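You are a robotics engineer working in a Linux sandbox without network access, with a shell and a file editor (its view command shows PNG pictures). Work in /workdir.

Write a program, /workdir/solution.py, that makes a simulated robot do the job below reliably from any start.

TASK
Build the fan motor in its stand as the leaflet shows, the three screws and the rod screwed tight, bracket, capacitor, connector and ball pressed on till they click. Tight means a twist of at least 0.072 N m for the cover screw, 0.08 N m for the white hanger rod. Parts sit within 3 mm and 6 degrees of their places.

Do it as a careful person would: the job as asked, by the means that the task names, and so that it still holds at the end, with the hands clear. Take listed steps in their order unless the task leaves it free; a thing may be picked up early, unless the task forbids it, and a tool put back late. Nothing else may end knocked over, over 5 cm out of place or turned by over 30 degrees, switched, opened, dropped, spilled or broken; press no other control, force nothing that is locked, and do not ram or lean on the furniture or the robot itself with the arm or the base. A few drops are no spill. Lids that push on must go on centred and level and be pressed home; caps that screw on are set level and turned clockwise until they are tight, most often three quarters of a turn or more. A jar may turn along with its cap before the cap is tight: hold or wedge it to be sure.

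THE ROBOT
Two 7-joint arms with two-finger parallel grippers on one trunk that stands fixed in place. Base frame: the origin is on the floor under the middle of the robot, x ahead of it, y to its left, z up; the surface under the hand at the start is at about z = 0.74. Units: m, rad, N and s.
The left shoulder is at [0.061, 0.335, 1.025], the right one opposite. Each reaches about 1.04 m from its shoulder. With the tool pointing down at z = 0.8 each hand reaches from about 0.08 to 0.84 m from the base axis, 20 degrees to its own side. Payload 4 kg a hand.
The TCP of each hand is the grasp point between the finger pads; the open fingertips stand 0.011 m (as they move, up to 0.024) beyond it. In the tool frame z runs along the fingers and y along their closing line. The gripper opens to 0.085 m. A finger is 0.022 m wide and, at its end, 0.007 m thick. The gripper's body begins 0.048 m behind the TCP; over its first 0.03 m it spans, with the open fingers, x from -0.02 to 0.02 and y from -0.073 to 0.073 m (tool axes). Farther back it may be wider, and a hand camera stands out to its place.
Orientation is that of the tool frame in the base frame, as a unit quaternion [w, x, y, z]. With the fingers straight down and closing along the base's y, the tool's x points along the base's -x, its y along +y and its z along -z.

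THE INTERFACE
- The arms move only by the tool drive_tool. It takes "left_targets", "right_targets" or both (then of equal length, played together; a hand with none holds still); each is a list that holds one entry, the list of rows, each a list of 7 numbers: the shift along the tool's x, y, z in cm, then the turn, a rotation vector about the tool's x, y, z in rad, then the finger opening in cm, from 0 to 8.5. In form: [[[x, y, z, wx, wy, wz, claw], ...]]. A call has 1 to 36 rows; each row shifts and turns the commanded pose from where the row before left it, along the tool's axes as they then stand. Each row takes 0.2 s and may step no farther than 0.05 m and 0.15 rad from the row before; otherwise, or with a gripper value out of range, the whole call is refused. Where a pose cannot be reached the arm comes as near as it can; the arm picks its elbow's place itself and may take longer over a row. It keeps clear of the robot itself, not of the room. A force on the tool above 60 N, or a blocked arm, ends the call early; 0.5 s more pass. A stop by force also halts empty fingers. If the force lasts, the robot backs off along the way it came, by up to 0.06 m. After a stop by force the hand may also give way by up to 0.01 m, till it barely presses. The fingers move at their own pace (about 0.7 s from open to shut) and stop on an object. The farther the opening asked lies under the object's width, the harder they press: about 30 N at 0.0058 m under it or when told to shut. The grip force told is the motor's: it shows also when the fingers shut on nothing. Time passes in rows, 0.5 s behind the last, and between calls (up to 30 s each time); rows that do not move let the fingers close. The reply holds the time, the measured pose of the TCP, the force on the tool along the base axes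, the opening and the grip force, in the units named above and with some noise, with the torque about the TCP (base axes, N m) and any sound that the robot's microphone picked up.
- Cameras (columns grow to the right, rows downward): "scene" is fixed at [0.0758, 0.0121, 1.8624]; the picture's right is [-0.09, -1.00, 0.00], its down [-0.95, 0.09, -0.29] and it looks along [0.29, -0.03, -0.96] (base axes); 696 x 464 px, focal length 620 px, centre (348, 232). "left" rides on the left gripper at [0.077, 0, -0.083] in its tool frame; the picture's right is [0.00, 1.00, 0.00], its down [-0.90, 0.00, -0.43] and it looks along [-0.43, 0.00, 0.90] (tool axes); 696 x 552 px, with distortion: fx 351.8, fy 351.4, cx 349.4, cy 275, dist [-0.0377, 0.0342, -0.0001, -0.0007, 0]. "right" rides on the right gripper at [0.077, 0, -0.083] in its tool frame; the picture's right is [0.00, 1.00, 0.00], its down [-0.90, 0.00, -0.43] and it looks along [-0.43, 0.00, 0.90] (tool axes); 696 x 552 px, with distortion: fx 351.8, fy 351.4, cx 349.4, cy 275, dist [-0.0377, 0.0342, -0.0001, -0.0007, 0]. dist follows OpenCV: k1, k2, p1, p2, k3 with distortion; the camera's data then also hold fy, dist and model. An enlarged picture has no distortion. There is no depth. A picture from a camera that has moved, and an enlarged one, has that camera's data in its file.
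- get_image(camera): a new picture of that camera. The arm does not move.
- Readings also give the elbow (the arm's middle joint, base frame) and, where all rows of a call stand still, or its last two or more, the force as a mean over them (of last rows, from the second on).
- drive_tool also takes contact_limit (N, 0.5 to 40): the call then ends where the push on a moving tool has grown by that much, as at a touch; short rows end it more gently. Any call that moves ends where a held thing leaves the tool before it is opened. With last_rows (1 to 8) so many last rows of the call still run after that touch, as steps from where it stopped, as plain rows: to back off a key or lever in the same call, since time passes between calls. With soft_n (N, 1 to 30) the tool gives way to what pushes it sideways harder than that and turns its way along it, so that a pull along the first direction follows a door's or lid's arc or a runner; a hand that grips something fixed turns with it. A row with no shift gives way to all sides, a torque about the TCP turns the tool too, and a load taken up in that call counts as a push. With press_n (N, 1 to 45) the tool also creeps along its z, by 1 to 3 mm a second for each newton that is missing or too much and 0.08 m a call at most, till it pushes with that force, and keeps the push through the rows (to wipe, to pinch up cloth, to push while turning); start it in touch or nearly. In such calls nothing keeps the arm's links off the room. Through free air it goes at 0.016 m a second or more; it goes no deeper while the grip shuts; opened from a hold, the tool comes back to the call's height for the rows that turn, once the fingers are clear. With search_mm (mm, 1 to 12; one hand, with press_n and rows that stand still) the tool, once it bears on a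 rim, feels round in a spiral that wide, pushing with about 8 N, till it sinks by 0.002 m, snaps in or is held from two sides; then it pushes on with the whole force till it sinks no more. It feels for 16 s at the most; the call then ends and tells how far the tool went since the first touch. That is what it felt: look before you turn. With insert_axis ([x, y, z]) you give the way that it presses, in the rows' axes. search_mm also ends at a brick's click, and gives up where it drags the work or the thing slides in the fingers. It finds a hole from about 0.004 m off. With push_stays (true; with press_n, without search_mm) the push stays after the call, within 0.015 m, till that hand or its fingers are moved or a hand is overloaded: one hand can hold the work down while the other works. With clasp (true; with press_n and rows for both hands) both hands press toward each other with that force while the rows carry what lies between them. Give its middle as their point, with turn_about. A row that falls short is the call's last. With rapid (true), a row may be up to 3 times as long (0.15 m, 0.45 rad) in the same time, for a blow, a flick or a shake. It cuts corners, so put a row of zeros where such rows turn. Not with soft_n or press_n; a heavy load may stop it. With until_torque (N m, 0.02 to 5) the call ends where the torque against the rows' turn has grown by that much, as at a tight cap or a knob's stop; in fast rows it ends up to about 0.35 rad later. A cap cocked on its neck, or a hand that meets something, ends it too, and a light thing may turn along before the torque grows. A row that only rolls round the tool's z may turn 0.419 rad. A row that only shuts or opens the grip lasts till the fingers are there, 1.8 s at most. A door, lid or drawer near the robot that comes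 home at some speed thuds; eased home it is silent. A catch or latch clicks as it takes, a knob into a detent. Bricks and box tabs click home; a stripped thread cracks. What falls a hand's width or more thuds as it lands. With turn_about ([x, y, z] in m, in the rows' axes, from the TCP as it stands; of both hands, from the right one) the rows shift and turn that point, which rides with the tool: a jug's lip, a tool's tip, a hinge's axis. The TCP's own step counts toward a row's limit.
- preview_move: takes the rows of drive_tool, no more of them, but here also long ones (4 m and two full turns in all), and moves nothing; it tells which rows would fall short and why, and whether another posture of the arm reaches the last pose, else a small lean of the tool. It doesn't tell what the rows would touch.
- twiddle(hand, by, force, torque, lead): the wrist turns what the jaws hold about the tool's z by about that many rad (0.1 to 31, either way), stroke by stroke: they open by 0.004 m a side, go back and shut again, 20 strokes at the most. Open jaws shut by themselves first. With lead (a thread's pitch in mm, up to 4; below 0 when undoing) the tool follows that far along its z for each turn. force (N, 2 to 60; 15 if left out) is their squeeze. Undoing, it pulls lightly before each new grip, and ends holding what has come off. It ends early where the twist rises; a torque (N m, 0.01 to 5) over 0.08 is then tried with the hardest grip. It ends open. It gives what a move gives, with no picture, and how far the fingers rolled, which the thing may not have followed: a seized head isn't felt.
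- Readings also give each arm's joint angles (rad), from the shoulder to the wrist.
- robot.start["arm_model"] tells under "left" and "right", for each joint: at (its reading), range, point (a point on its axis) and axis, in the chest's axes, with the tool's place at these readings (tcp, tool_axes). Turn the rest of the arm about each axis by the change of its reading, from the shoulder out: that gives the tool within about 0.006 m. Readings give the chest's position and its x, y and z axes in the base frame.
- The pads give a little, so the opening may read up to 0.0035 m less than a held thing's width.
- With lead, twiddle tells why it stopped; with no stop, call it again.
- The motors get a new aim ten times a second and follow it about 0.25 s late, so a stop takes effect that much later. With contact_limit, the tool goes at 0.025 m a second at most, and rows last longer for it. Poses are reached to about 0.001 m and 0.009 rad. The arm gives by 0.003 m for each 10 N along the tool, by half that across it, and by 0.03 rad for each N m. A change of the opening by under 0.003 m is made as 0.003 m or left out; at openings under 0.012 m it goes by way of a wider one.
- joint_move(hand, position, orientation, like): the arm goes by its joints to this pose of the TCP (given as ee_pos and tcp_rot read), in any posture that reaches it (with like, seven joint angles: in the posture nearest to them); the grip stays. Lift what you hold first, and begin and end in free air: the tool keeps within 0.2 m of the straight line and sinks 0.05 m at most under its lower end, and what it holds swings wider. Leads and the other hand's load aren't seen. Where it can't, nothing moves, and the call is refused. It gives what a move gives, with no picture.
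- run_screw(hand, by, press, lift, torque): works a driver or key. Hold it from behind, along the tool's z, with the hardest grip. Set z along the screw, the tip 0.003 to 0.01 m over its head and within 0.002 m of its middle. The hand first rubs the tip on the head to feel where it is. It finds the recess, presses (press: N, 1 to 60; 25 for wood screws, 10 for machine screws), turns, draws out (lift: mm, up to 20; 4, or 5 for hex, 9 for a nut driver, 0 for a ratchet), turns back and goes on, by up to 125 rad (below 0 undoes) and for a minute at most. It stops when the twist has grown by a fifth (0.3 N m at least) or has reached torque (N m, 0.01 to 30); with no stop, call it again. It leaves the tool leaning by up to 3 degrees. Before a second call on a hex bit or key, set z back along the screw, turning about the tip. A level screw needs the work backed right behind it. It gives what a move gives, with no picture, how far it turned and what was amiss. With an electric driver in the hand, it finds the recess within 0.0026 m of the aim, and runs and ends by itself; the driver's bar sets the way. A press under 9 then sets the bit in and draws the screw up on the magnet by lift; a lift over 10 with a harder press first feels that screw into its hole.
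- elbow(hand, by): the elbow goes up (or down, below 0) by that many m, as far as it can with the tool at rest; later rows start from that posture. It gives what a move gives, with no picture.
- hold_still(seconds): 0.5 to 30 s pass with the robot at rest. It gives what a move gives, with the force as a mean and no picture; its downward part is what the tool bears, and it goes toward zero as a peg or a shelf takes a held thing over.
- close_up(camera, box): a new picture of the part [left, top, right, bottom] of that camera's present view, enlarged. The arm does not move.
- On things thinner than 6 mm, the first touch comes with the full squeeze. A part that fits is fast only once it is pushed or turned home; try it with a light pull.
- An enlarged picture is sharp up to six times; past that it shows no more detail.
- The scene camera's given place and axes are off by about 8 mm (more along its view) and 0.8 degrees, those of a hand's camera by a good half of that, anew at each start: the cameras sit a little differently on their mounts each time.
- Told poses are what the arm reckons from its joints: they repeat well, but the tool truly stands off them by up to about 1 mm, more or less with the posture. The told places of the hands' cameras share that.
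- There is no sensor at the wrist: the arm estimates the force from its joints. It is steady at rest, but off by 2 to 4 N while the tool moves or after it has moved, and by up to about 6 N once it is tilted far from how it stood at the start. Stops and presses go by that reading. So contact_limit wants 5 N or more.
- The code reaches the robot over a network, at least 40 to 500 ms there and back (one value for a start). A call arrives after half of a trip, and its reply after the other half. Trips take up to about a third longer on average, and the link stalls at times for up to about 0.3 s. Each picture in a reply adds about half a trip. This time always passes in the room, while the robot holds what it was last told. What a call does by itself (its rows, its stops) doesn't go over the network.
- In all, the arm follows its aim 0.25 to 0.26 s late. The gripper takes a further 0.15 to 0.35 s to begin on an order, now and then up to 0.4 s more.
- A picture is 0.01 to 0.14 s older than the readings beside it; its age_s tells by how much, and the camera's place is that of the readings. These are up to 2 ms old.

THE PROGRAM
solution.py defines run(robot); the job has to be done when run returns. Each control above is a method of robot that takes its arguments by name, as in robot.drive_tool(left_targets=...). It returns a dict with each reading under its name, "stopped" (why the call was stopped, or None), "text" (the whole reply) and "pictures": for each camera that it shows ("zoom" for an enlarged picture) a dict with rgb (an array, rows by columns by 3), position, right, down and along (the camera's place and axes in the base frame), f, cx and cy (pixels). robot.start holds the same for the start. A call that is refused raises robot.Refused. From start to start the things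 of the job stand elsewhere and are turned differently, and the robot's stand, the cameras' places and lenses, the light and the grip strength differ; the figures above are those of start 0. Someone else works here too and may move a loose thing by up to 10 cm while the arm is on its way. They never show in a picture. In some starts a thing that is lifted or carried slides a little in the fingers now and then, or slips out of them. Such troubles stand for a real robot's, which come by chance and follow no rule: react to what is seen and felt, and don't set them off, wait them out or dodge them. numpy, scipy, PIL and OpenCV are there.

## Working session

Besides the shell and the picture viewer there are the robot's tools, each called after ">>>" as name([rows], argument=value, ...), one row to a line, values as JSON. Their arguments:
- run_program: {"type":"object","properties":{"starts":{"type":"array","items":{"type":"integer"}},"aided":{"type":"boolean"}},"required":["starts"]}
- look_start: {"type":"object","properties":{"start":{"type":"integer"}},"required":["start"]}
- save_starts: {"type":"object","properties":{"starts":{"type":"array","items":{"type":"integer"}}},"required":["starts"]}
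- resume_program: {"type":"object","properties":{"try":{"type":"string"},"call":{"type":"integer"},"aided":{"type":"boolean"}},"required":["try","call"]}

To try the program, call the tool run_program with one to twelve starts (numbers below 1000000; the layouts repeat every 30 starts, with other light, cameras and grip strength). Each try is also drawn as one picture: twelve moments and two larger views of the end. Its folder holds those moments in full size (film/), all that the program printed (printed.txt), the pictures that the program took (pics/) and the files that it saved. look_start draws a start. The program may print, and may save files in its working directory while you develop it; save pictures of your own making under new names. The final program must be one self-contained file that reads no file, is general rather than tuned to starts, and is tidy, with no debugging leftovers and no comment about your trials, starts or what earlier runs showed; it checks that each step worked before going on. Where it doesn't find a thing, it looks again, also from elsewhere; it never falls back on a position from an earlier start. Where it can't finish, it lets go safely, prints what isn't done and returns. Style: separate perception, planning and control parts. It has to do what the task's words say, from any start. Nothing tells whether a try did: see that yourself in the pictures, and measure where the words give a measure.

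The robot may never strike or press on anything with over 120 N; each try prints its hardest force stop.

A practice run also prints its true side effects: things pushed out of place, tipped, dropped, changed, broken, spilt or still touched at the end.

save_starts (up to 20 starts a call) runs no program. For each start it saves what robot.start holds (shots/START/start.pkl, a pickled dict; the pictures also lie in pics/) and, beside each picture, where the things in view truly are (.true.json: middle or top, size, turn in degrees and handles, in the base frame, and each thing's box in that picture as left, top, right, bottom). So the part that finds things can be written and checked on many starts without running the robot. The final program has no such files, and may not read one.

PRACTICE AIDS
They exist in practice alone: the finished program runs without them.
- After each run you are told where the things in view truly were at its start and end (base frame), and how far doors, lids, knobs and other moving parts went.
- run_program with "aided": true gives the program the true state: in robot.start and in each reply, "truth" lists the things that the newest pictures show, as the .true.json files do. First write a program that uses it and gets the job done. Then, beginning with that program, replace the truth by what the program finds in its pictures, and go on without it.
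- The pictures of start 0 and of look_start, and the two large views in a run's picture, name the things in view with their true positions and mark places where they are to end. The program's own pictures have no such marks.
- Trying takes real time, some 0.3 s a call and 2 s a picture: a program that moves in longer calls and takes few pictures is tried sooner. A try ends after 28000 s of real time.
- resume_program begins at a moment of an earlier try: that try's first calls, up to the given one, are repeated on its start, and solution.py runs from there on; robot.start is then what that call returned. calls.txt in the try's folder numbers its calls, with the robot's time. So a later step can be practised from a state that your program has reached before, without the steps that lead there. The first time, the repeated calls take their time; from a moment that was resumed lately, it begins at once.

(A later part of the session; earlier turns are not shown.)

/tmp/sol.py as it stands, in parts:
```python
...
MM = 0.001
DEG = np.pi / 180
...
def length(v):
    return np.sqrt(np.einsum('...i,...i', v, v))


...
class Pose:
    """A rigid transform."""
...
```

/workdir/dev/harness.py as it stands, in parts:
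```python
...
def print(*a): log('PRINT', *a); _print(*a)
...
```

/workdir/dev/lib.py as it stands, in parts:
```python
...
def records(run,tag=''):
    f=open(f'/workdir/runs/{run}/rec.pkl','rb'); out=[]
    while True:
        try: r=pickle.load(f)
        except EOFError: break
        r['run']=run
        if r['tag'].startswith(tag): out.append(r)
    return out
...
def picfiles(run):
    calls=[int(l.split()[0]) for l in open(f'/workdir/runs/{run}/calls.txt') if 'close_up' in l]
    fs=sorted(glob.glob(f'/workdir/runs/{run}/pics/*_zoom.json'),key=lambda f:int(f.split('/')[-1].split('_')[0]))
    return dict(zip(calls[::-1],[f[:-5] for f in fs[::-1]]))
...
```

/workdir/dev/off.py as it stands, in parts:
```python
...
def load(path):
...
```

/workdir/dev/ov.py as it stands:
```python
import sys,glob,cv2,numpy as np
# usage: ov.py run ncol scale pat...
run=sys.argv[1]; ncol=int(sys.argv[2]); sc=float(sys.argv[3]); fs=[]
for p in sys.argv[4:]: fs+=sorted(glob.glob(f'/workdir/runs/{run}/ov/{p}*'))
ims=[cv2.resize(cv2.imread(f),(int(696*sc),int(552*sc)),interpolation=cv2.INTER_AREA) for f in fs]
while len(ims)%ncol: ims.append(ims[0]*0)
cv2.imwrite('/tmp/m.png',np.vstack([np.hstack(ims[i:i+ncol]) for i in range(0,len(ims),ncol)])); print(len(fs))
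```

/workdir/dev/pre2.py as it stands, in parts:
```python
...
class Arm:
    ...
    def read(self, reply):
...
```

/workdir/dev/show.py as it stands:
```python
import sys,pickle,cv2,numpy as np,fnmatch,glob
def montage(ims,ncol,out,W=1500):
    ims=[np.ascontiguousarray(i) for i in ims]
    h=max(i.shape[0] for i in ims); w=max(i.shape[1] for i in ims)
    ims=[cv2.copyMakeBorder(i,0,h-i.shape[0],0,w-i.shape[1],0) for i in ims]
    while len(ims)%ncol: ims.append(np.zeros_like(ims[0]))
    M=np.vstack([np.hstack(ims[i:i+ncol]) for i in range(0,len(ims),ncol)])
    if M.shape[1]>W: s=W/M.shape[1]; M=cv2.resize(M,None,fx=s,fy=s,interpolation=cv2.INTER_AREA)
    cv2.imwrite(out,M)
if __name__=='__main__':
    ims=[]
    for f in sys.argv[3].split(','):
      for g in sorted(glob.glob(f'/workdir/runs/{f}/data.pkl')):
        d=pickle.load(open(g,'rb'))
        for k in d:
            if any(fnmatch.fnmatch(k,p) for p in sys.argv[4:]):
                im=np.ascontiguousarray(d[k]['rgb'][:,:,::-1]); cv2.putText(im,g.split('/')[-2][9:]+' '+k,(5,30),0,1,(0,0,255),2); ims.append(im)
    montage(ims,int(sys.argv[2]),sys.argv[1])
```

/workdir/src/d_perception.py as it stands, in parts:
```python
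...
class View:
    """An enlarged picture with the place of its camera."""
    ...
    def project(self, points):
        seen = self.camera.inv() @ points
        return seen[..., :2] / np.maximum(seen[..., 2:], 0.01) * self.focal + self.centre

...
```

```bash
cd /workdir; W=185 dev/lg 029_start5 436 900 "hover\|elbow" | cut -c1-185 | head -150
```

```text
 436 864 gauged -0.90
 436 864 ===== screw 3 cpu 99
 448 880 recognised 1 of 1 screw 0.32 407,-269;
 448 880 PRINT screw 3: the screw was not where it had been seen
 454 888 examined right screw q 0.25 (407.9 -269.2 751.6) tilt 81.0 yaw 130.1 moved (0.5 0.3 0) truth d(-0.1 -0.2 0.6) t81 y-109.0
 454 888 grasp shift right in footing (18.5 0.0 26.2) lean 10 tilt 10 roll -71 open 22.80
 460 900 sank right left 0.00 at (395.9 -255.1 775.2)
 463 904 PRINT screw 3: the fingers missed the screw
 470 913 examined right screw q 0.25 (404.1 -275.6 751.6) tilt 81.0 yaw 150.4 moved (-3.9 -6.5 0) truth d(0.1 -0.6 0.6) t81 y-126.0
 470 913 grasp shift right in footing (15.0 0.0 24.7) lean 0 tilt 0 roll -40 open 22.80
 477 924 sank right left 0.00 at (391.0 -268.0 771.7)
 479 928 picked opening 9.00 in hand (24.7 0.0 23.0) grip 34.70
 484 936 sank right left 10.80 at (574.0 -338.8 771.8)
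 493 947 examined right screw q 0.39 (588.7 -339.4 751.6) tilt 81.0 yaw -179.8 moved (-0.1 -0.4 1.2) truth d(0.7 -1.4 0.6) t81 y-98.0
 493 947 grasp pass right in footing (-13.0 0.0 24.6) lean 0 tilt 0 roll 1 open 19.00
 498 954 sank right left 0.00 at (601.4 -339.1 771.7)
 500 958 picked opening 3.80 in hand (-3.4 0.0 22.9) grip 31.10
 504 965 regard screw shift (-0.4 0.0 0) turn -0.3 edge 0.21 free (-1.0 0.5) -3.1 0.16 truth d(0.7 -0.1 -0.3) t44 y145.0
 510 975 spotted (-0.4 -0.5 0.4) [ 0.6 1.1 -1. ] [0.66, 0.75]
 519 991 passed; in hand (0.5 0.0 36.1) opening 9.00
 524 1000 regard screw shift (-0.7 0 0) turn 0.4 edge 0.42 free (-2.0 2.8) 2.3 0.48 truth d(-0.4 0.3 -0.4) t2 y23.0
 524 1000 remeasured upper cover (-1.5 0.3 0) yaw -0.2 edges [0.61]
 527 1005 sank left left 11.80 at (478.1 -10.7 816.5)
 527 1005 over seat 3.80
 527 1005 over seat 3.80
 534 1018 sank left left 10.00 at (478.6 -10.4 824.4)
 535 1019 gauged 4.00
 538 1023 sank left left 0.00 at (483.3 -13.2 819.0)
 565 1150 !! drive_tool ['stopped in row 21 (left hand): the held thing left the tool; the commanded pose is now the measured one']
 567 1152 wound 6.45 first -31 last -200 
 574 1163 sank left left 0.00 at (478.9 -15.6 816.1)
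 577 1169 nipped True 
 581 1174 likeness 0.99
 587 1186 sank left left 5.40 at (477.6 -9.3 819.8)
 588 1187 gauged -0.60
 588 1187 ===== collar cpu 102
 597 1202 examined right collar q 0.87 (376.4 -320.5 757.3) yaw 0.0 moved (-0.3 0.2 0.0) truth d(1.4 -0.5 0.3) t0 y172.0
 597 1202 grasp work right in footing (0 0.0 28.9) lean 0 tilt 0 roll -2 open 35.50
 602 1210 sank right left 0.00 at (376.2 -320.5 777.3)
 604 1214 picked opening 21.10 in hand (0.0 0.0 29.2) grip 35.10
 608 1220 regard collar shift (0.1 0.0 0.0) turn 0.0 edge 0.60 free (-1.7 2.2) 0.1 0.64 truth d(1.3 -0.2 0.8) t1 y-146.0
 608 1220 remeasured stator (-0.6 0.1 0.0) tilt 0.4 yaw 0.9 edges [0.7]
 611 1227 sank right left 7.90 at (518.1 56.9 843.4)
 611 1227 over seat -0.10
 611 1227 over seat -0.10
 620 1238 inspect collar miss (0.3 -0.1 0.0) [0.74, 0.75] free (0 0.6 -0.1) tilt 1.9 [0.75, 0.74] truth d(1.0 -0.6 0.3) t0 y-146.0
 620 1238 ===== bracket cpu 104
 627 1246 examined right bracket q 0.73 (514.5 -118.2 755.3) yaw 0.4 moved (-0.3 1.0 0) truth d(1.5 -0.2 0.3) t0 y-90.0
 627 1246 grasp work right in footing (0.0 0 30.9) lean 0 tilt 0 roll 65 open 35.60
 632 1256 sank right left 0.00 at (514.7 -118.6 779.3)
 634 1259 picked opening 20.80 in hand (0.2 0.0 31.2) grip 34.80
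 638 1265 regard bracket shift (0.7 0.0 0.0) turn 1.0 edge 0.67 free (1.4 -1.5) 0.2 0.62 truth d(0.1 0.6 -0.2) t0 y-89.0
 638 1265 remeasured stator (0.0 0.0 0.0) tilt 0.4 yaw 0.9 edges [0.0]
 641 1272 sank right left 9.60 at (518.0 57.0 865.1)
 641 1272 over seat 1.60
 641 1272 over seat 1.60
 642 1274 pushed 20 0.00 (518.4 58.1 860.7)
 643 1276 !! drive_tool ['heard: snap']
 643 1276 pushed 30 0.00 (518.1 58.1 858.7)
 645 1280 PRINT bracket: the right hand cannot reach [0.5 0.1 0.9]
 652 1290 inspect bracket miss (1.0 0.6 0) [0.83, 0.74] free (-0.2 -0.1 -1.0) tilt 0.2 [0.82, 0.74] truth d(0.8 0.1 0.3) t0 y-89.0
 652 1290 ===== capacitor cpu 106
 658 1297 examined right capacitor q 0.71 (514.3 -198.4 761.3) yaw 0.5 moved (-1.0 1.9 -1.9) truth d(1.3 -0.4 0.3) t0 y-90.0
 658 1297 grasp work right in footing (0.0 0.0 33.0) lean 0 tilt 0 roll 74 open 48.00
 663 1307 sank right left 0.00 at (514.6 -198.4 781.0)
 665 1310 picked opening 33.90 in hand (0.0 0 33.1) grip 34.30
 669 1316 regard capacitor shift (-1.7 0.0 2.9) turn 2.0 edge 0.83 free (0 0.1) 0.0 0.83 truth d(0.5 -2.8 -2.4) t0 y-88.0
 669 1316 remeasured bracket (0.1 0.8 0.0) yaw 1.3 edges [0.82]
 672 1321 sank right left 11.80 at (518.6 86.7 875.1)
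 672 1321 over seat 3.80
 672 1321 over seat 3.80
 673 1324 pushed 20 0.00 (518.7 88.6 873.8)
 674 1326 pushed 30 0.00 (518.8 88.7 873.6)
 676 1330 PRINT capacitor: the right hand cannot reach [0.5 0.1 0.9]
 681 1338 sank right left 0.00 at (518.5 84.3 881.7)
 682 1339 gauged -6.00
 682 1339 PRINT capacitor: the capacitor is not on its seat
 688 1352 recognised 0 of 1 
 710 1388 recognised 1 of 1 capacitor 0.64 698,119;
 716 1405 examined left capacitor q 0.66 (694.5 121.6 753.3) yaw 147.0 moved (-4.5 1.8 5.3) truth d(0.5 -0.4 0.3) t0 y-124.0
 716 1405 grasp work left in footing (0.0 14.5 34.5) lean 30 tilt 30 roll -90 open 38.50
 721 1414 sank left left 0.00 at (686.5 109.4 774.4)
 723 1418 picked opening 33.90 in hand (4.6 0.0 37.1) grip 34.80
 727 1423 regard capacitor shift (0.6 0 0) turn 0.0 edge 0.59 free (0.2 -0.2) 0.1 0.59 truth d(0.2 -0.3 -0.2) t0 y-90.0
 727 1423 remeasured bracket (-0.1 -2.1 0) yaw 0.8 edges [0.49]
 730 1428 sank left left 9.00 at (518.8 68.5 871.0)
 730 1428 over seat 1.00
 730 1428 over seat 1.00
 731 1431 !! drive_tool ['heard: snap']
 731 1431 pushed 20 0.00 (518.9 68.3 869.6)
 733 1434 PRINT capacitor: the left hand cannot reach [0.5 0.1 0.9]
 740 1444 inspect capacitor miss (-0.3 -0.3 0) [0.5, 0.66] free (0.9 0 1.2) tilt 0.8 [0.6, 0.61] truth d(0.1 -0.5 0.3) t0 y-91.0
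 740 1444 ===== connector cpu 114
 749 1460 examined right connector q 0.83 (529.4 -304.6 757.3) yaw 67.4 moved (0.3 0.7 0) truth d(1.4 -0.6 0.3) t0 y157.0
 749 1460 grasp work right in footing (0.0 0 32.0) lean 0 tilt 0 roll -26 open 42.00
 754 1468 sank right left 0.00 at (529.4 -304.5 780.4)
 756 1471 picked opening 28.20 in hand (0.1 0 32.1) grip 34.70
 761 1480 regard connector shift (-5.8 0.0 6.3) turn -0.5 edge 0.50 free (0.0 0.0) 0.2 0.50 truth d(0.1 -5.2 -6.0) t0 y-89.0
 761 1480 remeasured bracket (0.2 0 0.0) yaw -0.7 edges [0.5]
 764 1485 sank right left 8.00 at (519.5 35.1 873.8)
 764 1485 over seat 0.00
 764 1485 over seat 0.00
 765 1487 pushed 20 0.00 (519.9 35.2 873.6)
 766 1490 pushed 30 0.00 (520.3 35.8 872.6)
 768 1493 PRINT connector: the right hand cannot reach [0.5 0. 0.9]
 774 1504 sank right left 11.80 at (518.5 29.7 882.9)
 775 1506 pushed 22 0.00 (519.1 29.6 882.6)
 776 1508 pushed 32 0.00 (519.2 29.7 882.5)
 777 1511 pushed 42 0.00 (519.8 29.6 882.3)
 779 1513 sank right left 11.90 at (521.2 30.1 882.9)
 780 1514 gauged 5.90
 780 1514 PRINT connector: the connector is not on its seat
 783 1518 recognised 0 of 1 
 802 1546 recognised 0 of 1 
 846 1608 recognised 0 of 1 
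 848 1613 recognised 0 of 1 
 870 1647 recognised 0 of 1 
```

```bash
cd /workdir; for d in runs/0*; do [ -f $d/log.txt ] || continue; n=$(grep -c "picked" $d/log.txt); e=$(grep -c "held thing left\|slipped" $d/log.txt); [ $e -gt 0 ] && { echo "== $d picks $n"; grep -B2 "held thing left\|slipped" $d/log.txt | grep -v "^--\|elbow\|PRINT.*stopped" | sed 's/  */ /g' | cut -c1-130; }; done | head -150; echo; grep -c picked runs/*/log.txt | awk -F: '{s+=$2} END {print s}'
```

```text
== runs/025_start0 picks 10
 301 606 over seat 6.60
 308 619 sank right left 0.00 at (545.4 12.0 818.7) F [-0.4 2. 0.8]
 325 694 !! drive_tool ['stopped in row 12 (right hand): the held thing left the tool; the commanded pose is now the measured one'
 421 914 twist -0.001
 426 928 twist 0.111
 428 936 !! drive_tool ['stopped in row 6 (left hand): the held thing left the tool; the commanded pose is now the measured one']
== runs/025_start2 picks 8
 74 197 hover (0.1 0.0 0.0) edge 0.94
 75 201 sank left left 0.00 at (437.3 261.7 777.3) F [-0.9 1.5 1.8]
 77 205 !! drive_tool ['stopped in row 5 (left hand): the held thing left the tool; the commanded pose is now the measured one']
 92 228 sank left left 0.00 at (436.2 261.2 777.0) F [-0.3 1.2 1.6]
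 94 232 picked opening 34.40 in hand (0.3 0.0 29.2) F [-0.4 1.3 -1.2]
 99 239 !! drive_tool ['stopped in row 1 (left hand): the held thing left the tool; the commanded pose is now the measured one']
== runs/026_start0 picks 18
 280 546 over seat 4.90
 287 559 sank right left 0.00 at (545.6 12.3 819.1) F [-0.8 -0.2 -1. ]
 304 634 !! drive_tool ['stopped in row 14 (right hand): the held thing left the tool; the commanded pose is now the measured one'
 327 692 twist 0.053 open 5.10
 332 705 twist 0.022 open 5.10
 334 714 !! drive_tool ['stopped in row 14 (right hand): the held thing left the tool; the commanded pose is now the measured one'
 441 969 twist 0.074 open 8.80
 446 982 twist -0.121 open 8.80
 448 990 !! drive_tool ['stopped in row 11 (left hand): the held thing left the tool; the commanded pose is now the measured one']
 491 1097 twist -0.036 open 8.80
 496 1110 twist -0.004 open 8.00
 498 1119 !! drive_tool ['stopped in row 14 (left hand): the held thing left the tool; the commanded pose is now the measured one'
 647 1451 twist 0.039 open 8.80
 652 1464 twist 0.023 open 8.80
 654 1471 !! drive_tool ['stopped in row 9 (left hand): the held thing left the tool; the commanded pose is now the measured one']
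== runs/026_start6 picks 17
 191 359 sank left left 0.00 at (338.4 183.2 773.8) F [-0.8 -0.2 1.6]
 193 363 picked opening 35.00 in hand (0.2 0.0 25.4) F [ 0.7 0.1 -1.3]
 195 367 !! drive_tool ['heard: thud', 'stopped in row 6 (left hand): the held thing left the tool; the commanded pose is now the 
 209 386 hover (0.4 1.2 -0.0) edge 0.62
 210 389 sank left left 0.00 at (402.1 69.5 775.3) F [ 0.6 -0.4 1.7]
 211 392 !! drive_tool ['stopped in row 2 (left hand): the held thing left the tool; the commanded pose is now the measured one']
 224 409 hover (0.0 -0.4 0.0) edge 0.98
 225 412 sank left left 0.00 at (405.6 86.8 774.1) F [1. 0.6 2. ]
 227 416 !! drive_tool ['stopped in row 5 (left hand): the held thing left the tool; the commanded pose is now the measured one']
 535 1080 twist 0.047 open 0.00
 540 1093 twist 0.002 open 0.00
 542 1101 !! drive_tool ['stopped in row 12 (left hand): the held thing left the tool; the commanded pose is now the measured one'
 620 1232 sank right left 0.00 at (436.8 -448.0 772.0) F [ 0.3 -0.2 3.5]
 622 1236 picked opening 4.20 in hand (3.5 -0.0 22.9) F [ 0.9 -0.9 -2.4]
 624 1239 !! drive_tool ['stopped in row 5 (right hand): the held thing left the tool; the commanded pose is now the measured one'
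== runs/028_start0 picks 2
 376 778 gauged -1.20
 381 788 sank right left 0.00 at (545.3 11.7 818.8) F [ 0. 1.2 -1.4]
 382 791 !! drive_tool ['stopped in row 8 (right hand): the held thing left the tool; the commanded pose is now the measured one']
 399 821 gauged -0.90
 404 830 sank right left 0.00 at (545.3 11.7 818.5) F [-1.1 0.2 -0.6]
 405 833 !! drive_tool ['stopped in row 5 (right hand): the held thing left the tool; the commanded pose is now the measured one']
 422 865 gauged -0.90
 427 876 sank right left 0.00 at (545.4 11.7 819.1) F [-0.5 1.4 0. ]
 428 878 !! drive_tool ['stopped in row 5 (right hand): the held thing left the tool; the commanded pose is now the measured one']
 445 909 gauged -1.00
 450 918 sank right left 0.00 at (545.0 11.9 818.6) F [ 0.3 1. -1.3]
 451 921 !! drive_tool ['stopped in row 5 (right hand): the held thing left the tool; the commanded pose is now the measured one']
 576 1188 hover (-0.8 -0.1 0.0) edge 0.27
 577 1192 sank right left 0.00 at (407.9 -115.1 771.6) F [-0.4 1.1 5.3]
 579 1195 !! drive_tool ['stopped in row 4 (right hand): the held thing left the tool; the commanded pose is now the measured one'
 699 1456 sank left left 0.00 at (422.4 71.9 818.8) F [ 1. -0.9 1.3]
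 701 1461 stroke False [([0.429, 0.075, 0.786], -52.0)]
 702 1467 !! drive_tool ['stopped in row 17 (left hand): the held thing left the tool; the commanded pose is now the measured one'
 724 1506 sank left left 0.00 at (423.4 72.2 819.3) F [-0.2 -1.2 1. ]
 726 1511 stroke False [([0.429, 0.076, 0.786], -69.0)]
 727 1518 !! drive_tool ['stopped in row 16 (left hand): the held thing left the tool; the commanded pose is now the measured one'
 768 1598 gauged -0.90
 773 1607 sank left left 0.00 at (422.7 71.9 819.5) F [ 0. -0.1 -0.9]
 774 1611 !! drive_tool ['stopped in row 9 (left hand): the held thing left the tool; the commanded pose is now the measured one']
== runs/029_start17 picks 15
 254 579 hover (1.0 -0.7 -0.0) edge 0.37
 255 583 sank right left 0.00 at (527.1 -16.6 772.3) F [ 0.4 -0.8 4.9]
 257 587 !! drive_tool ['stopped in row 4 (right hand): the held thing left the tool; the commanded pose is now the measured one']
== runs/029_start4 picks 13
 549 1143 regard screw shift (-0.5 -0.0 0.0) turn 0.3 edge 0.49 free (-1.6 2.4) -1.7 0.50 truth d(0.3 1.1 -1.0) t44 y101.0
 556 1156 spotted (0.1 0.7 0.3) [ 0.1 -1.7 -1.7] [0.57, 0.62]
 557 1158 !! drive_tool ['stopped in row 2 (left hand): the held thing left the tool; the commanded pose is now the measured one']
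 647 1394 !! drive_tool ['stopped in row 18 (right hand): the held thing left the tool; the commanded pose is now the measured one
== runs/029_start5 picks 16
 102 182 sank left left 0.00 at (435.3 484.9 772.9) F [ 0.6 1.2 -0.6]
 104 185 picked opening 12.20 in hand (-0.2 56.5 25.2) grip 34.70
 105 186 !! drive_tool ['stopped in row 1 (left hand): the held thing left the tool; the commanded pose is now the measured one']
 106 187 !! drive_tool ['stopped in row 1 (left hand): the held thing left the tool; the commanded pose is now the measured one']
 565 1150 !! drive_tool ['stopped in row 21 (left hand): the held thing left the tool; the commanded pose is now the measured one'

139
```

```bash
cd /workdir; W=185 dev/lg 029_start10 64 140 "hover\|elbow" | cut -c1-185 | head -24;  echo; W=185 dev/lg 029_start11 255 330 "hover\|elbow" | cut -c1-185 | head -24; echo; W=185 dev/lg 029_start17 265 420 "hover\|elbow" | cut -c1-185 | head -50
```

```text
 69 208 examined left bearing q 0.69 (439.3 262.4 754.1) yaw 0.0 moved (-0.2 0.3 0.0) truth d(1.3 -0.6 1.1) t0 y-90.0
 69 208 grasp work left in footing (0.0 0.0 25.4) lean 0 tilt 0 roll -5 open 49.00
 74 219 sank left left 0.00 at (439.0 262.1 774.1)
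 76 223 picked opening 34.60 in hand (0 0.0 25.9) grip 34.50
 80 229 regard bearing shift (4.1 0.0 -4.9) turn 2.4 edge 0.59 free (-0.5 0.1) -7.8 0.46 truth d(5.3 -1.6 5.9) t1 y-90.0
 80 229 remeasured lower cover (0.3 -0.4 0) yaw 0.7 edges [0.04]
 80 229 PRINT lower bearing: the lower bearing cannot be put in as it is held
 85 241 sank left left 16.60 at (485.6 277.1 774.4)
 94 255 examined left bearing q 0.86 (439.2 332.3 754.1) yaw 0 moved (0.6 0.2 0.0) truth d(1.2 -0.7 1.1) t0 y-90.0
 94 255 grasp work left in footing (0.0 0.0 25.4) lean 0 tilt 0 roll -0 open 49.00
 99 265 sank left left 0.00 at (439.4 332.1 773.8)
 101 269 picked opening 35.00 in hand (-0.4 0.0 25.7) grip 34.80
 105 276 regard bearing shift (2.8 0.0 -3.3) turn 1.2 edge 0.75 free (0.4 -0.4) 0.5 0.74 truth d(4.1 -1.1 4.6) t0 y-109.0
 105 276 remeasured lower cover (0 0.1 0.0) yaw 0.7 edges [0.03]
 105 276 PRINT lower bearing: the lower bearing cannot be put in as it is held
 110 288 sank left left 15.20 at (486.8 351.2 774.3)
 119 301 examined left bearing q 0.73 (484.5 276.9 754.1) yaw 0 moved (-4.4 0.7 -4.6) truth d(1.5 -1.1 1.1) t0 y-91.0
 119 301 grasp work left in footing (0.0 0.0 25.4) lean 0 tilt 0 roll 7 open 49.00
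 124 312 sank left left 0.00 at (484.0 276.8 774.3)
 126 316 picked opening 35.00 in hand (0.3 0.0 26.0) grip 34.40
 130 322 regard bearing shift (4.3 0.0 -4.8) turn 2.1 edge 0.64 free (0.4 -0.4) 0.5 0.65 truth d(4.9 -1.7 5.1) t0 y-110.0
 130 322 remeasured lower cover (0.0 -0.2 0) yaw 0.7 edges [0.03]
 130 322 PRINT lower bearing: the lower bearing cannot be put in as it is held
 135 334 sank left left 16.50 at (454.7 277.0 774.5)

 275 575 recognised 1 of 1 screw 0.28 346,206;
 275 575 PRINT screw 1: the screw was not where it had been seen
 284 594 recognised 0 of 1 
 306 638 recognised 1 of 1 screw 0.28 346,207;
 306 638 PRINT screw 1: the screw was not where it had been seen
 315 656 recognised 0 of 1 

 267 605 examined right screw q 0.29 (524.1 -31.6 751.7) tilt 81.0 yaw -106.8 moved (-0.5 0.3 0.0) truth d(0.1 -0.6 0.7) t81 y132.0
 267 605 grasp pass right in footing (-13.0 0.0 24.6) lean 0 tilt 0 roll 40 open 19.00
 272 617 sank right left 0.00 at (528.6 -19.4 772.3)
 274 621 picked opening 4.10 in hand (-3.6 0.0 22.9) grip 31.80
 278 631 regard screw shift (-4.8 0 0.6) turn -20.9 edge 0.29 free (0.9 -1.0) -3.9 0.35 truth d(-0.2 5.8 1.1) t44 y-109.0
 284 644 spotted (0.3 -3.3 -3.7) [-0.8 -0.8 0.4] [0.69, 0.28]
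 293 665 passed; in hand (-0.5 0.0 37.3) opening 9.60
 297 670 regard screw shift (0.6 0.0 0.0) turn -0.3 edge 0.33 free (-0.7 0.6) -2.1 0.35 truth d(-0.4 2.9 -1.7) t19 y-114.0
 297 670 remeasured upper cover (-0.2 -0.1 0) yaw 0.1 edges [0.44]
 300 677 sank left left 21.80 at (697.7 105.2 827.8)
 300 677 over seat 13.80
 300 677 over seat 13.80
 300 677 over seat 15.00
 302 679 regard screw shift (0.9 0.0 0.0) turn -0.5 edge 0.34 free (-0.9 0.7) -2.7 0.36 truth d(2.5 2.4 0.5) t21 y-112.0
 302 679 remeasured upper cover (-0.2 0.0 0) yaw 0.1 edges [0.44]
 305 686 sank left left 22.60 at (696.2 105.4 827.4)
 305 686 over seat 14.60
 305 686 over seat 14.60
 305 686 over seat 15.00
 307 687 regard screw shift (-2.2 0.0 0.0) turn -13.1 edge 0.41 free (-1.2 1.6) 0.6 0.42 truth d(1.2 3.1 -0.5) t25 y-110.0
 307 687 remeasured upper cover (-0.1 0.2 0) yaw 0.2 edges [0.43]
 310 694 sank left left 23.00 at (692.9 106.7 827.0)
 310 694 over seat 15.00
 310 694 over seat 15.00
 310 694 over seat 15.00
 312 696 regard screw shift (-1.9 0.0 -0.5) turn -9.0 edge 0.54 free (0.0 0.1) 0.5 0.54 truth d(-0.2 2.3 -0.4) t21 y-112.0
 312 696 remeasured upper cover (0.1 0.3 0) yaw -0.1 edges [0.56]
 315 703 sank left left 22.50 at (690.0 107.0 825.7)
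 315 703 over seat 14.50
 315 703 over seat 14.50
 315 703 over seat 15.00
 317 705 regard screw shift (0.2 0.0 0.0) turn -0.5 edge 0.57 free (-0.3 0.1) -1.5 0.58 truth d(1.7 1.6 -0.3) t18 y-114.0
 317 705 remeasured upper cover (0.0 0.2 0) yaw -0.3 edges [0.73]
 320 711 sank left left 22.10 at (690.4 107.2 824.7)
 320 711 over seat 14.20
 320 711 over seat 14.20
 320 711 over seat 15.00
 321 713 PRINT screw 1: the screw 1 cannot be put in as it is held
 326 724 sank left left 0.00 at (684.5 276.7 774.5)
 335 739 examined left screw q 0.37 (688.2 275.1 751.7) tilt 81.0 yaw -10.2 moved (-3.7 -0.2 0.2) truth d(1.2 -0.9 0.7) t81 y-102.0
 335 739 grasp pass left in footing (-13.0 0.0 24.6) lean 0 tilt 0 roll -5 open 19.00
 340 750 sank left left 0.00 at (676.3 277.3 772.2)
 342 754 picked opening 3.50 in hand (1.8 0.0 22.9) grip 31.80
 342 754 PRINT screw 1: the hands cannot meet to pass the screw
 345 763 sank left left 11.10 at (661.7 276.3 772.1)
 354 777 examined left screw q 0.38 (673.4 275.8 751.7) tilt 81.0 yaw -3.4 moved (0.0 -0.5 0.9) truth d(1.4 -0.2 0.7) t81 y-95.0
 354 777 grasp pass left in footing (-13.0 0.0 24.6) lean 0 tilt 0 roll 2 open 19.00
 359 787 sank left left 0.00 at (660.6 276.7 772.2)
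 361 792 picked opening 4.10 in hand (2.3 0 22.9) grip 32.10
 361 792 PRINT screw 1: the hands cannot meet to pass the screw
```

```bash
cd /workdir; cat dev/lib.py dev/off.py; grep "pushed" runs/029_start[45]/log.txt | cut -c1-140; sed -n 640,646p runs/029_start5/calls.txt | cut -c1-400
```

```text
import glob,pickle,sys,time
for f in sorted(glob.glob('/workdir/src/[a-e]_*.py')): exec(compile(open(f).read(),f,'exec'))
sys.path.insert(0,'/workdir/dev')
from show import montage
np.set_printoptions(precision=2,suppress=True,linewidth=170)
def draw(v,shape,pose,im=None,col=(0,0,255),crop=None,txt=''):
    im=np.ascontiguousarray(v.rgb[:,:,::-1]).astype(np.uint8) if im is None else im
    P,_=v.outline(shape,pose)
    for u in v.project(P): cv2.circle(im,(int(u[0]*16),int(u[1]*16)),16,col,-1,cv2.LINE_AA,4)
    if crop:
        c=v.project(pose@shape.middle); h=max(40,shape.size*crop/v.pixel_size(pose.p))
        s=200/h; im=cv2.warpAffine(im,np.array([[s,0,200-s*c[0]],[0,s,200-s*c[1]]]),(400,400))
    cv2.putText(im,txt,(4,20),0,0.6,(0,255,255),2)
    return im
def datasets():
    return {int(g.split('start')[1].split('/')[0]):pickle.load(open(g,'rb')) for g in sorted(glob.glob('/workdir/runs/02[01]_*/data.pkl'))}
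CAL=pickle.load(open('/workdir/dev/cal.pkl','rb')) if glob.glob('/workdir/dev/cal.pkl') else {}
NAMES={'ball bearing':BEARING,'rotor ring':RING,'wound stator':STATOR,'brass spacer':SPACER,'upper motor cover':UPPER_COVER,'black collar':COLLAR,'white bell cover':BELL,'cover screw':SCREW,'clip bracket':BRACKET,'black box capacitor':CAPACITOR,'blue connector':CONNECTOR,'white hanger rod':ROD,'black hanger ball':BALL,'yellow screwdriver':DRIVER}
def cams(s,d):
    out={}
    for h in ('left','right'):
        e=Pose(*CAL[s,h]); v=View(d['cal'+h+'0'],e)
        w=np.median(sample(v.rgb,v.project(d['org']+[.0178,.007,.781]+band(0,65.5))[None])[0],0); out[h]=(e,w/w[1])
    return out
def bbox_mid(t):
    P=t.pose@t.shape.skin; return t.middle
import json
from PIL import Image
SHAPES={s.name:s for s in list(globals().values()) if isinstance(s,Shape)}
def records(run,tag=''):
    f=open(f'/workdir/runs/{run}/rec.pkl','rb'); out=[]
    while True:
        try: r=pickle.load(f)
        except EOFError: break
        r['run']=run
        if r['tag'].startswith(tag): out.append(r)
    return out
@functools.lru_cache(None)
def picfiles(run):
    calls=[int(l.split()[0]) for l in open(f'/workdir/runs/{run}/calls.txt') if 'close_up' in l]
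    fs=sorted(glob.glob(f'/workdir/runs/{run}/pics/*_zoom.json'),key=lambda f:int(f.split('/')[-1].split('_')[0]))
    return dict(zip(calls[::-1],[f[:-5] for f in fs[::-1]]))
def picfile(run,call): return picfiles(run)[call]
def view_of(r,off=None):
    base=picfile(r['run'],r['call'])
    p=json.load(open(base+'.json')); p['rgb']=np.array(Image.open(base+'.png').convert('RGB'))
    bl=[Thing(gripper_shape(o) if n=='gripper' else SHAPES[n],Pose(q,R)) for n,q,R,o in r['blinds']]
    v=View(p,Pose(),r['white'],[b for b in bl if b.shape.name=='gripper']); v.camera=Pose(*r['camera']); v.explain([b for b in bl if b.shape.name!='gripper'])
    return v,[Thing(SHAPES[n],Pose(q,R)) for n,q,R in r['things']]
# offline job from a saved state
exec(open('/workdir/dev/lib.py').read())
for f in sorted(glob.glob('/workdir/src/[f-z]_*.py')): exec(compile(open(f).read(),f,'exec'))
def load(path):
    d=pickle.load(open(path,'rb'))
    class R: start=d['start']; Refused=Exception
    job=Job(R()); th=lambda x: Thing(SHAPES[x[0]],Pose(x[1],x[2]),x[3]); sc=job.scene
    sc.motor=Pose(*d['motor']); sc.loose=[th(x) for x in d['loose']]; sc.fixtures=[th(x) for x in d['fixtures']]; sc.built={k:th(x) for k,x in d['built'].items()}
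    job.link.readings=d['readings']
    for h,x in zip(job.hands,d['hands']): h.bias=x[0]; h.camera_error=Pose(x[1],x[2]); h.white=x[3]; h.aim=Pose(x[4],x[5]); h.claw=x[6]
    return job
runs/029_start4/log.txt: 717  1524   pushed 8 1.50 (418.3 6.4 847.1) F [-1.4 -1.2  7.8] False
runs/029_start4/log.txt: 733  1552   pushed 10 1.00 (418.2 6.6 859.3) F [ 2.4  1.7 10.2] False
runs/029_start5/log.txt: 642  1274   pushed 20 0.00 (518.4 58.1 860.7) F [-1.5 -2.8 17.8] False
runs/029_start5/log.txt: 643  1276   pushed 30 0.00 (518.1 58.1 858.7) F [-5.3 -6.2 29.1] True
runs/029_start5/log.txt: 673  1324   pushed 20 0.00 (518.7 88.6 873.8) F [-2.6 -3.4 19.6] False
runs/029_start5/log.txt: 674  1326   pushed 30 0.00 (518.8 88.7 873.6) F [-4.2 -4.2 29.2] False
runs/029_start5/log.txt: 731  1431   pushed 20 0.00 (518.9 68.3 869.6) F [-4.9  2.5 19.3] True
runs/029_start5/log.txt: 765  1487   pushed 20 0.00 (519.9 35.2 873.6) F [-2.2 -4.2 19.1] False
runs/029_start5/log.txt: 766  1490   pushed 30 0.00 (520.3 35.8 872.6) F [-4.6 -4.2 28.6] False
runs/029_start5/log.txt: 775  1506   pushed 22 0.00 (519.1 29.6 882.6) F [-5.7 -5.4 21.8] False
runs/029_start5/log.txt: 776  1508   pushed 32 0.00 (519.2 29.7 882.5) F [-7.3 -8.  31.5] False
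runs/029_start5/log.txt: 777  1511   pushed 42 0.00 (519.8 29.6 882.3) F [-10.3 -10.9  42.2] False
640 1270.0 s drive_tool
641 1271.5 s drive_tool
642 1273.9 s drive_tool
643 1276.2 s drive_tool
644 1278.5 s drive_tool
645 1280.3 s drive_tool
646 1282.0 s drive_tool
```

```bash
cd /workdir; python3 dev/ov.py 029_start4 4 0.55 0179 0197 0202 0207 0713 0726 0725 0724 ; ls runs/029_start4/ov | grep "^07[12]"
```

```text
12
0713_111_regard.jpg
0713_112_mate_stator.jpg
0726_113_mate_collar.jpg
0726_114_mate_collar.jpg
```

View /tmp/m.png

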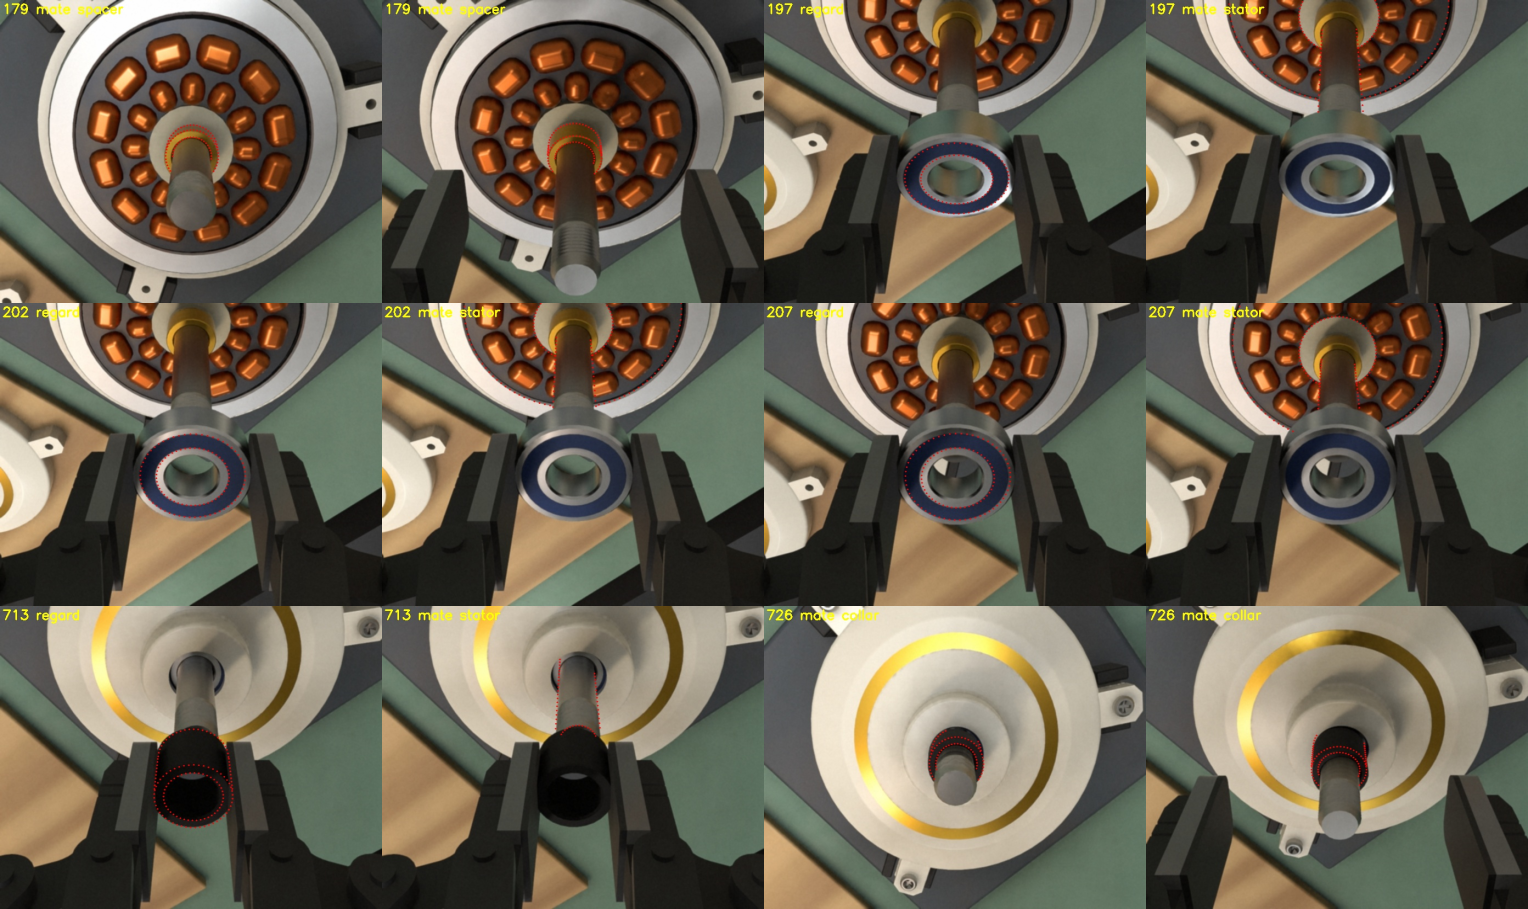

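```bash
cd /workdir; cat > /tmp/t.py <<'E'
exec(open('/workdir/dev/lib.py').read())
for run in ['029_start4','029_start5','029_start17','029_start11']:
  print(run)
  for r in records(run):
    if r['tag'] in('mate stator',):
        o=[o for o in r['truth'] if 'stator' in o['name']]
        n,p,R=r['things'][0]; P=Pose(p,R)
        if o: print(r['at'],'est top',(P@(Z*.104))*1e3,'mid',(P@(Z*.052))*1e3,'tilt %.1f'%(P.tilt/DEG),'truth',o[0]['centre'],o[0]['tilt'],{k:v for k,v in o[0].items() if k not in('name','centre','tilt','box')} if r['at']==150 else '')
E
python3 /tmp/t.py
```

```text
029_start4
150 est top [418.56   8.16 864.4 ] mid [418.52   8.08 812.4 ] tilt 0.1 truth [0.418, 0.008, 0.812] 0 {'size': [0.1, 0.1, 0.104], 'yaw': 122.0, 'foot_top_z': [0.759, 0.864]}
150 est top [418.56   8.16 864.4 ] mid [418.52   8.08 812.4 ] tilt 0.1 truth [0.418, 0.008, 0.812] 0 {'size': [0.1, 0.1, 0.104], 'yaw': 122.0, 'foot_top_z': [0.759, 0.864]}
167 est top [419.26   8.59 864.4 ] mid [419.13   9.04 812.4 ] tilt 0.5 truth [0.418, 0.008, 0.812] 0 
197 est top [420.22   6.83 864.38] mid [419.47   8.15 812.4 ] tilt 1.7 truth [0.418, 0.009, 0.812] 0 
202 est top [420.74   5.63 864.34] mid [419.46   7.84 812.4 ] tilt 2.8 truth [0.418, 0.009, 0.812] 0 
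207 est top [420.61   5.86 864.33] mid [419.19   8.15 812.4 ] tilt 3.0 truth [0.418, 0.008, 0.812] 0 
212 est top [421.21   5.26 864.3 ] mid [419.37   7.9  812.4 ] tilt 3.5 truth [0.418, 0.008, 0.812] 0 
217 est top [421.74   4.36 864.23] mid [419.37   7.75 812.4 ] tilt 4.6 truth [0.418, 0.008, 0.812] 0 
222 est top [420.97   5.18 864.3 ] mid [419.07   7.82 812.4 ] tilt 3.6 truth [0.418, 0.008, 0.812] 0 
227 est top [419.73   7.91 864.39] mid [418.94   8.43 812.4 ] tilt 1.0 truth [0.418, 0.008, 0.812] 0 
685 est top [418.05   7.7  864.4 ] mid [418.08   8.11 812.4 ] tilt 0.4 truth [0.417, 0.007, 0.812] 0 
713 est top [417.8    7.33 864.4 ] mid [417.49   7.64 812.4 ] tilt 0.5 truth [0.417, 0.007, 0.812] 0 
029_start5
190 est top [518.81  56.25 864.3 ] mid [519.04  56.75 812.3 ] tilt 0.6 truth [0.518, 0.058, 0.812] 0 
190 est top [518.81  56.25 864.3 ] mid [519.04  56.75 812.3 ] tilt 0.6 truth [0.518, 0.058, 0.812] 0 
207 est top [519.25  56.89 864.3 ] mid [519.23  56.8  812.3 ] tilt 0.1 truth [0.518, 0.058, 0.812] 0 
237 est top [519.08  56.71 864.3 ] mid [519.03  56.76 812.3 ] tilt 0.1 truth [0.518, 0.058, 0.812] 0 
608 est top [517.74  56.54 864.3 ] mid [518.08  56.71 812.3 ] tilt 0.4 truth [0.517, 0.058, 0.812] 0 
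638 est top [517.74  56.54 864.3 ] mid [518.08  56.71 812.3 ] tilt 0.4 truth [0.517, 0.057, 0.812] 0 
029_start17
154 est top [618.77 105.16 864.4 ] mid [618.89 105.73 812.4 ] tilt 0.6 truth [0.618, 0.106, 0.812] 0 
154 est top [618.77 105.16 864.4 ] mid [618.89 105.73 812.4 ] tilt 0.6 truth [0.618, 0.106, 0.812] 0 
172 est top [618.97 105.52 864.4 ] mid [618.95 105.66 812.4 ] tilt 0.2 truth [0.618, 0.106, 0.812] 0 
202 est top [618.92 105.69 864.4 ] mid [618.9  105.75 812.4 ] tilt 0.1 truth [0.618, 0.106, 0.812] 0 
029_start11
147 est top [568.43   7.37 864.6 ] mid [568.62   7.76 812.6 ] tilt 0.5 truth [0.568, 0.007, 0.812] 0 
147 est top [568.43   7.37 864.6 ] mid [568.62   7.76 812.6 ] tilt 0.5 truth [0.568, 0.007, 0.812] 0 
164 est top [568.57   7.83 864.6 ] mid [568.6    7.73 812.6 ] tilt 0.1 truth [0.568, 0.007, 0.812] 0 
194 est top [570.61   7.28 864.58] mid [569.18   7.74 812.6 ] tilt 1.7 truth [0.568, 0.007, 0.812] 0 
199 est top [571.57   7.22 864.56] mid [569.75   7.78 812.6 ] tilt 2.1 truth [0.568, 0.007, 0.812] 0 
204 est top [568.71   7.71 864.6 ] mid [568.59   7.67 812.6 ] tilt 0.1 truth [0.568, 0.007, 0.812] 0 
```

```bash
cd /workdir; grep -h "recognised 18" runs/029_start{4,5,11,17}/log.txt | sed 's/.*strip/strip/' | cut -c1-400; cat > /tmp/t.py <<'E'
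exec(open('/workdir/dev/lib.py').read())
for run in ['029_start4','029_start5','029_start11','029_start17']:
    seen={}
    for r in records(run)[:40]:
        for o in r['truth'] or []:
            if o['name']=='cover screw': seen[tuple(o['centre'])]=o['tilt']
    print(run,seen)
E
python3 /tmp/t.py; ls runs/029_start11/ov | tail -n +40 | head -20; W=150 dev/lg 029_start11 235 280 "hover\|elbow" | tail -5
```

```text
strip 0.45 288,-182; bracket 0.78 414,-167; ball 0.85 521,-351; capacitor 0.82 402,-256; connector 0.75 414,-411; bearing 0.96 287,233; bearing 0.92 288,163; collar 0.89 288,-282; spacer 0.88 286,298; screw 0.64 287,-183; screw 0.52 288,-217; screw 0.43 406,-326;
strip 0.44 389,-133; bracket 0.80 514,-119; ball 0.88 474,-365; capacitor 0.91 515,-200; connector 0.74 529,-305; bearing 0.96 388,282; bearing 0.90 389,212; collar 0.84 376,-320; spacer 0.88 387,347; screw 0.68 388,-133; screw 0.64 387,-98; screw 0.62 471,-425;
strip 0.22 437,-248; bracket 0.77 564,-167; ball 0.85 700,-382; capacitor 0.47 432,-99; connector 0.77 622,-268; bearing 0.93 395,391; bearing 0.92 438,163; collar 0.87 439,-255; spacer 0.86 437,298; screw 0.56 549,-230; screw 0.51 481,-128; screw 0.30 346,206;
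strip 0.59 488,-83; bracket 0.65 613,-67; ball 0.85 700,-238; capacitor 0.87 656,-233; connector 0.83 739,-297; bearing 0.95 488,332; bearing 0.89 488,262; collar 0.85 486,-230; spacer 0.57 685,581; screw 0.51 602,208; screw 0.49 524,-29; screw 0.47 468,-151;
029_start4 {(0.305, -0.248, 0.752): 81, (0.288, -0.183, 0.758): 0, (0.288, -0.218, 0.758): 0}
029_start5 {(0.388, -0.098, 0.758): 0, (0.388, -0.133, 0.758): 0, (0.409, -0.268, 0.752): 81}
029_start11 {(0.438, -0.148, 0.758): 0, (0.481, -0.129, 0.751): 81, (0.549, -0.231, 0.751): 81}
029_start17 {(0.469, -0.151, 0.752): 81, (0.524, -0.029, 0.751): 81, (0.485, -0.016, 0.751): 77}
0222_040_examine.jpg
0222_041_examine.jpg
0226_042_hover.jpg
0233_043_regard.jpg
0233_044_mate_lower_cover.jpg
0244_045_mate_upper_cover.jpg
0244_046_mate_upper_cover.jpg
0253_047_survey.jpg
0275_048_survey.jpg
0275_049_survey.jpg
0275_050_survey.jpg
0275_051_survey.jpg
0275_052_survey.jpg
0275_053_survey.jpg
0275_054_survey.jpg
0275_055_survey.jpg
0284_056_survey.jpg
0306_057_survey.jpg
0306_058_survey.jpg
0306_059_survey.jpg
 244 514 inspect upper cover miss (0.2 -0.4 0.0) [0.84, 0.84] free (0.4 0.1 1.1) tilt 0.3 [0.86, 0.81] truth d(-9.4 0 0.9) t0 y-91.0
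 244 514 ===== screw 1 cpu 93
 253 531 recognised 0 of 1 
 275 575 recognised 1 of 1 screw 0.28 346,206;
 275 575 PRINT screw 1: the screw was not where it had been seen
```

```bash
cd /workdir; cat > /tmp/t.py <<'E'
exec(open('/workdir/dev/lib.py').read())
# crops of survey pictures at the false and true screws
cases={'029_start4':[(406,-326),(360,-461),(305,-248)],'029_start5':[(471,-425),(409,-268)],'029_start11':[(346,206),(438,-148),(437,-248),(481,-129)],'029_start17':[(602,208),(485,-16),(524,-29)]}
ims=[]
for run,pts in cases.items():
    pf=picfiles(run); calls=[c for c in sorted(pf) if 42<=c<=70]
    for x,y in pts:
        best=None
        for c in calls:
            p=json.load(open(pf[c]+'.json')); p['rgb']=np.array(Image.open(pf[c]+'.png').convert('RGB')); v=View(p)
            if v.camera.p[2]<1.05: continue
            u=v.project(np.array([x,y,752])*MM); d=length(u-v.size/2)
            if best is None or d<best[0]: best=(d,p['rgb'],u)
        d,rgb,u=best; s=3
        im=cv2.warpAffine(rgb[:,:,::-1],np.array([[s,0,150-s*u[0]],[0,s,150-s*u[1]]]),(300,300),flags=cv2.INTER_CUBIC)
        cv2.putText(im,f'{run[9:]} {x},{y}',(4,20),0,0.6,(0,255,255),2); ims.append(im)
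montage(ims,6,'/tmp/m.png') if 0 else cv2.imwrite('/tmp/m.png',np.vstack([np.hstack(ims[:6]),np.hstack(ims[6:])]))
E
python3 /tmp/t.py; cat dev/resurvey.py; ls dev; ls runs | tr '\n' ' '
```

```text
exec(open('/workdir/dev/lib.py').read())
def survey_views(run):
    st=sorted(glob.glob(f'/workdir/runs/{run}/state_*.pkl'))[0]; d=pickle.load(open(st,'rb')); n=d['calls']
    calls=[int(l.split()[0]) for l in open(f'/workdir/runs/{run}/calls.txt') if 'close_up' in l and int(l.split()[0])<=n][-8:]
    V=[]
    for k,c in enumerate(calls):
        h=d['hands'][1 if k<4 else 0]; base=picfile(run,c)
        p=json.load(open(base+'.json')); p['rgb']=np.array(Image.open(base+'.png').convert('RGB')); p['position']=np.array(p['position'])+h[0]
        v=View(p,Pose(h[1],h[2]),h[3]); v.hands=[gripper(v.told@CAMERA_ON_TOOL.inv(),0.06)]; V.append(v)
    return V,d
if __name__=='__main__':
    import cProfile,pstats
    V,d=survey_views(sys.argv[1]); motor=Pose(*d['motor'])
    shapes=[s.shape for s in leaflet_steps()]+[STRIP,DRIVER]
    pr=cProfile.Profile(); pr.enable(); t=time.process_time()
    r=recognise(V,shapes,motor.p[2]-RIM_HEIGHT,[Thing(LOWER_COVER,motor)])
    pr.disable(); print(time.process_time()-t)
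    print(' '.join('%s %.2f %d,%d;'%(t.shape.name,t.quality,*(t.middle[:2]*1e3)) for t in r))
    pstats.Stats(pr).sort_stats('cumtime').print_stats(22)
    montage([functools.reduce(lambda im,t:draw(v,t.shape,t.pose,im),r,None) for v in (v.explain([]) or v for v in V[:4])],2,'/tmp/m.png',1400)
ana0.py
arm1.py
arm2.py
base0.py
cal.pkl
cal0.py
cal1.py
cal2.py
cal3.py
calL.pkl
calR.pkl
close.py
col.py
geo.py
harness.py
kin.py
lg
lib.py
m.py
mech.py
mk.sh
off.py
ov.py
pre2.py
prof.py
prof2.py
rad.py
rect.py
resurvey.py
scr.py
show.py
stand.py
sub.py
surv.py
t_collect.py
x_twid.py
x_twist.py
002_start1 004_start0 005_start0 006_start0 007_start0 008_start0 009_start0 010_start0 011_start0 012_start0 013_start0 014_start0 015_start0 016_start0 017_start0 018_start0 019_start0 020_start1 020_start11 020_start2 020_start24 021_start10 021_start14 021_start17 021_start19 021_start22 021_start23 021_start26 021_start28 021_start3 021_start6 021_start7 021_start8 022_start0 022_start2 023_start0 024_start0 025_start0 025_start2 026_start0 026_start3 026_start5 026_start6 027_start0 028_start0 029_start1 029_start10 029_start11 029_start15 029_start17 029_start19 029_start2 029_start22 029_start3 029_start4 029_start5 029_start7 
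```

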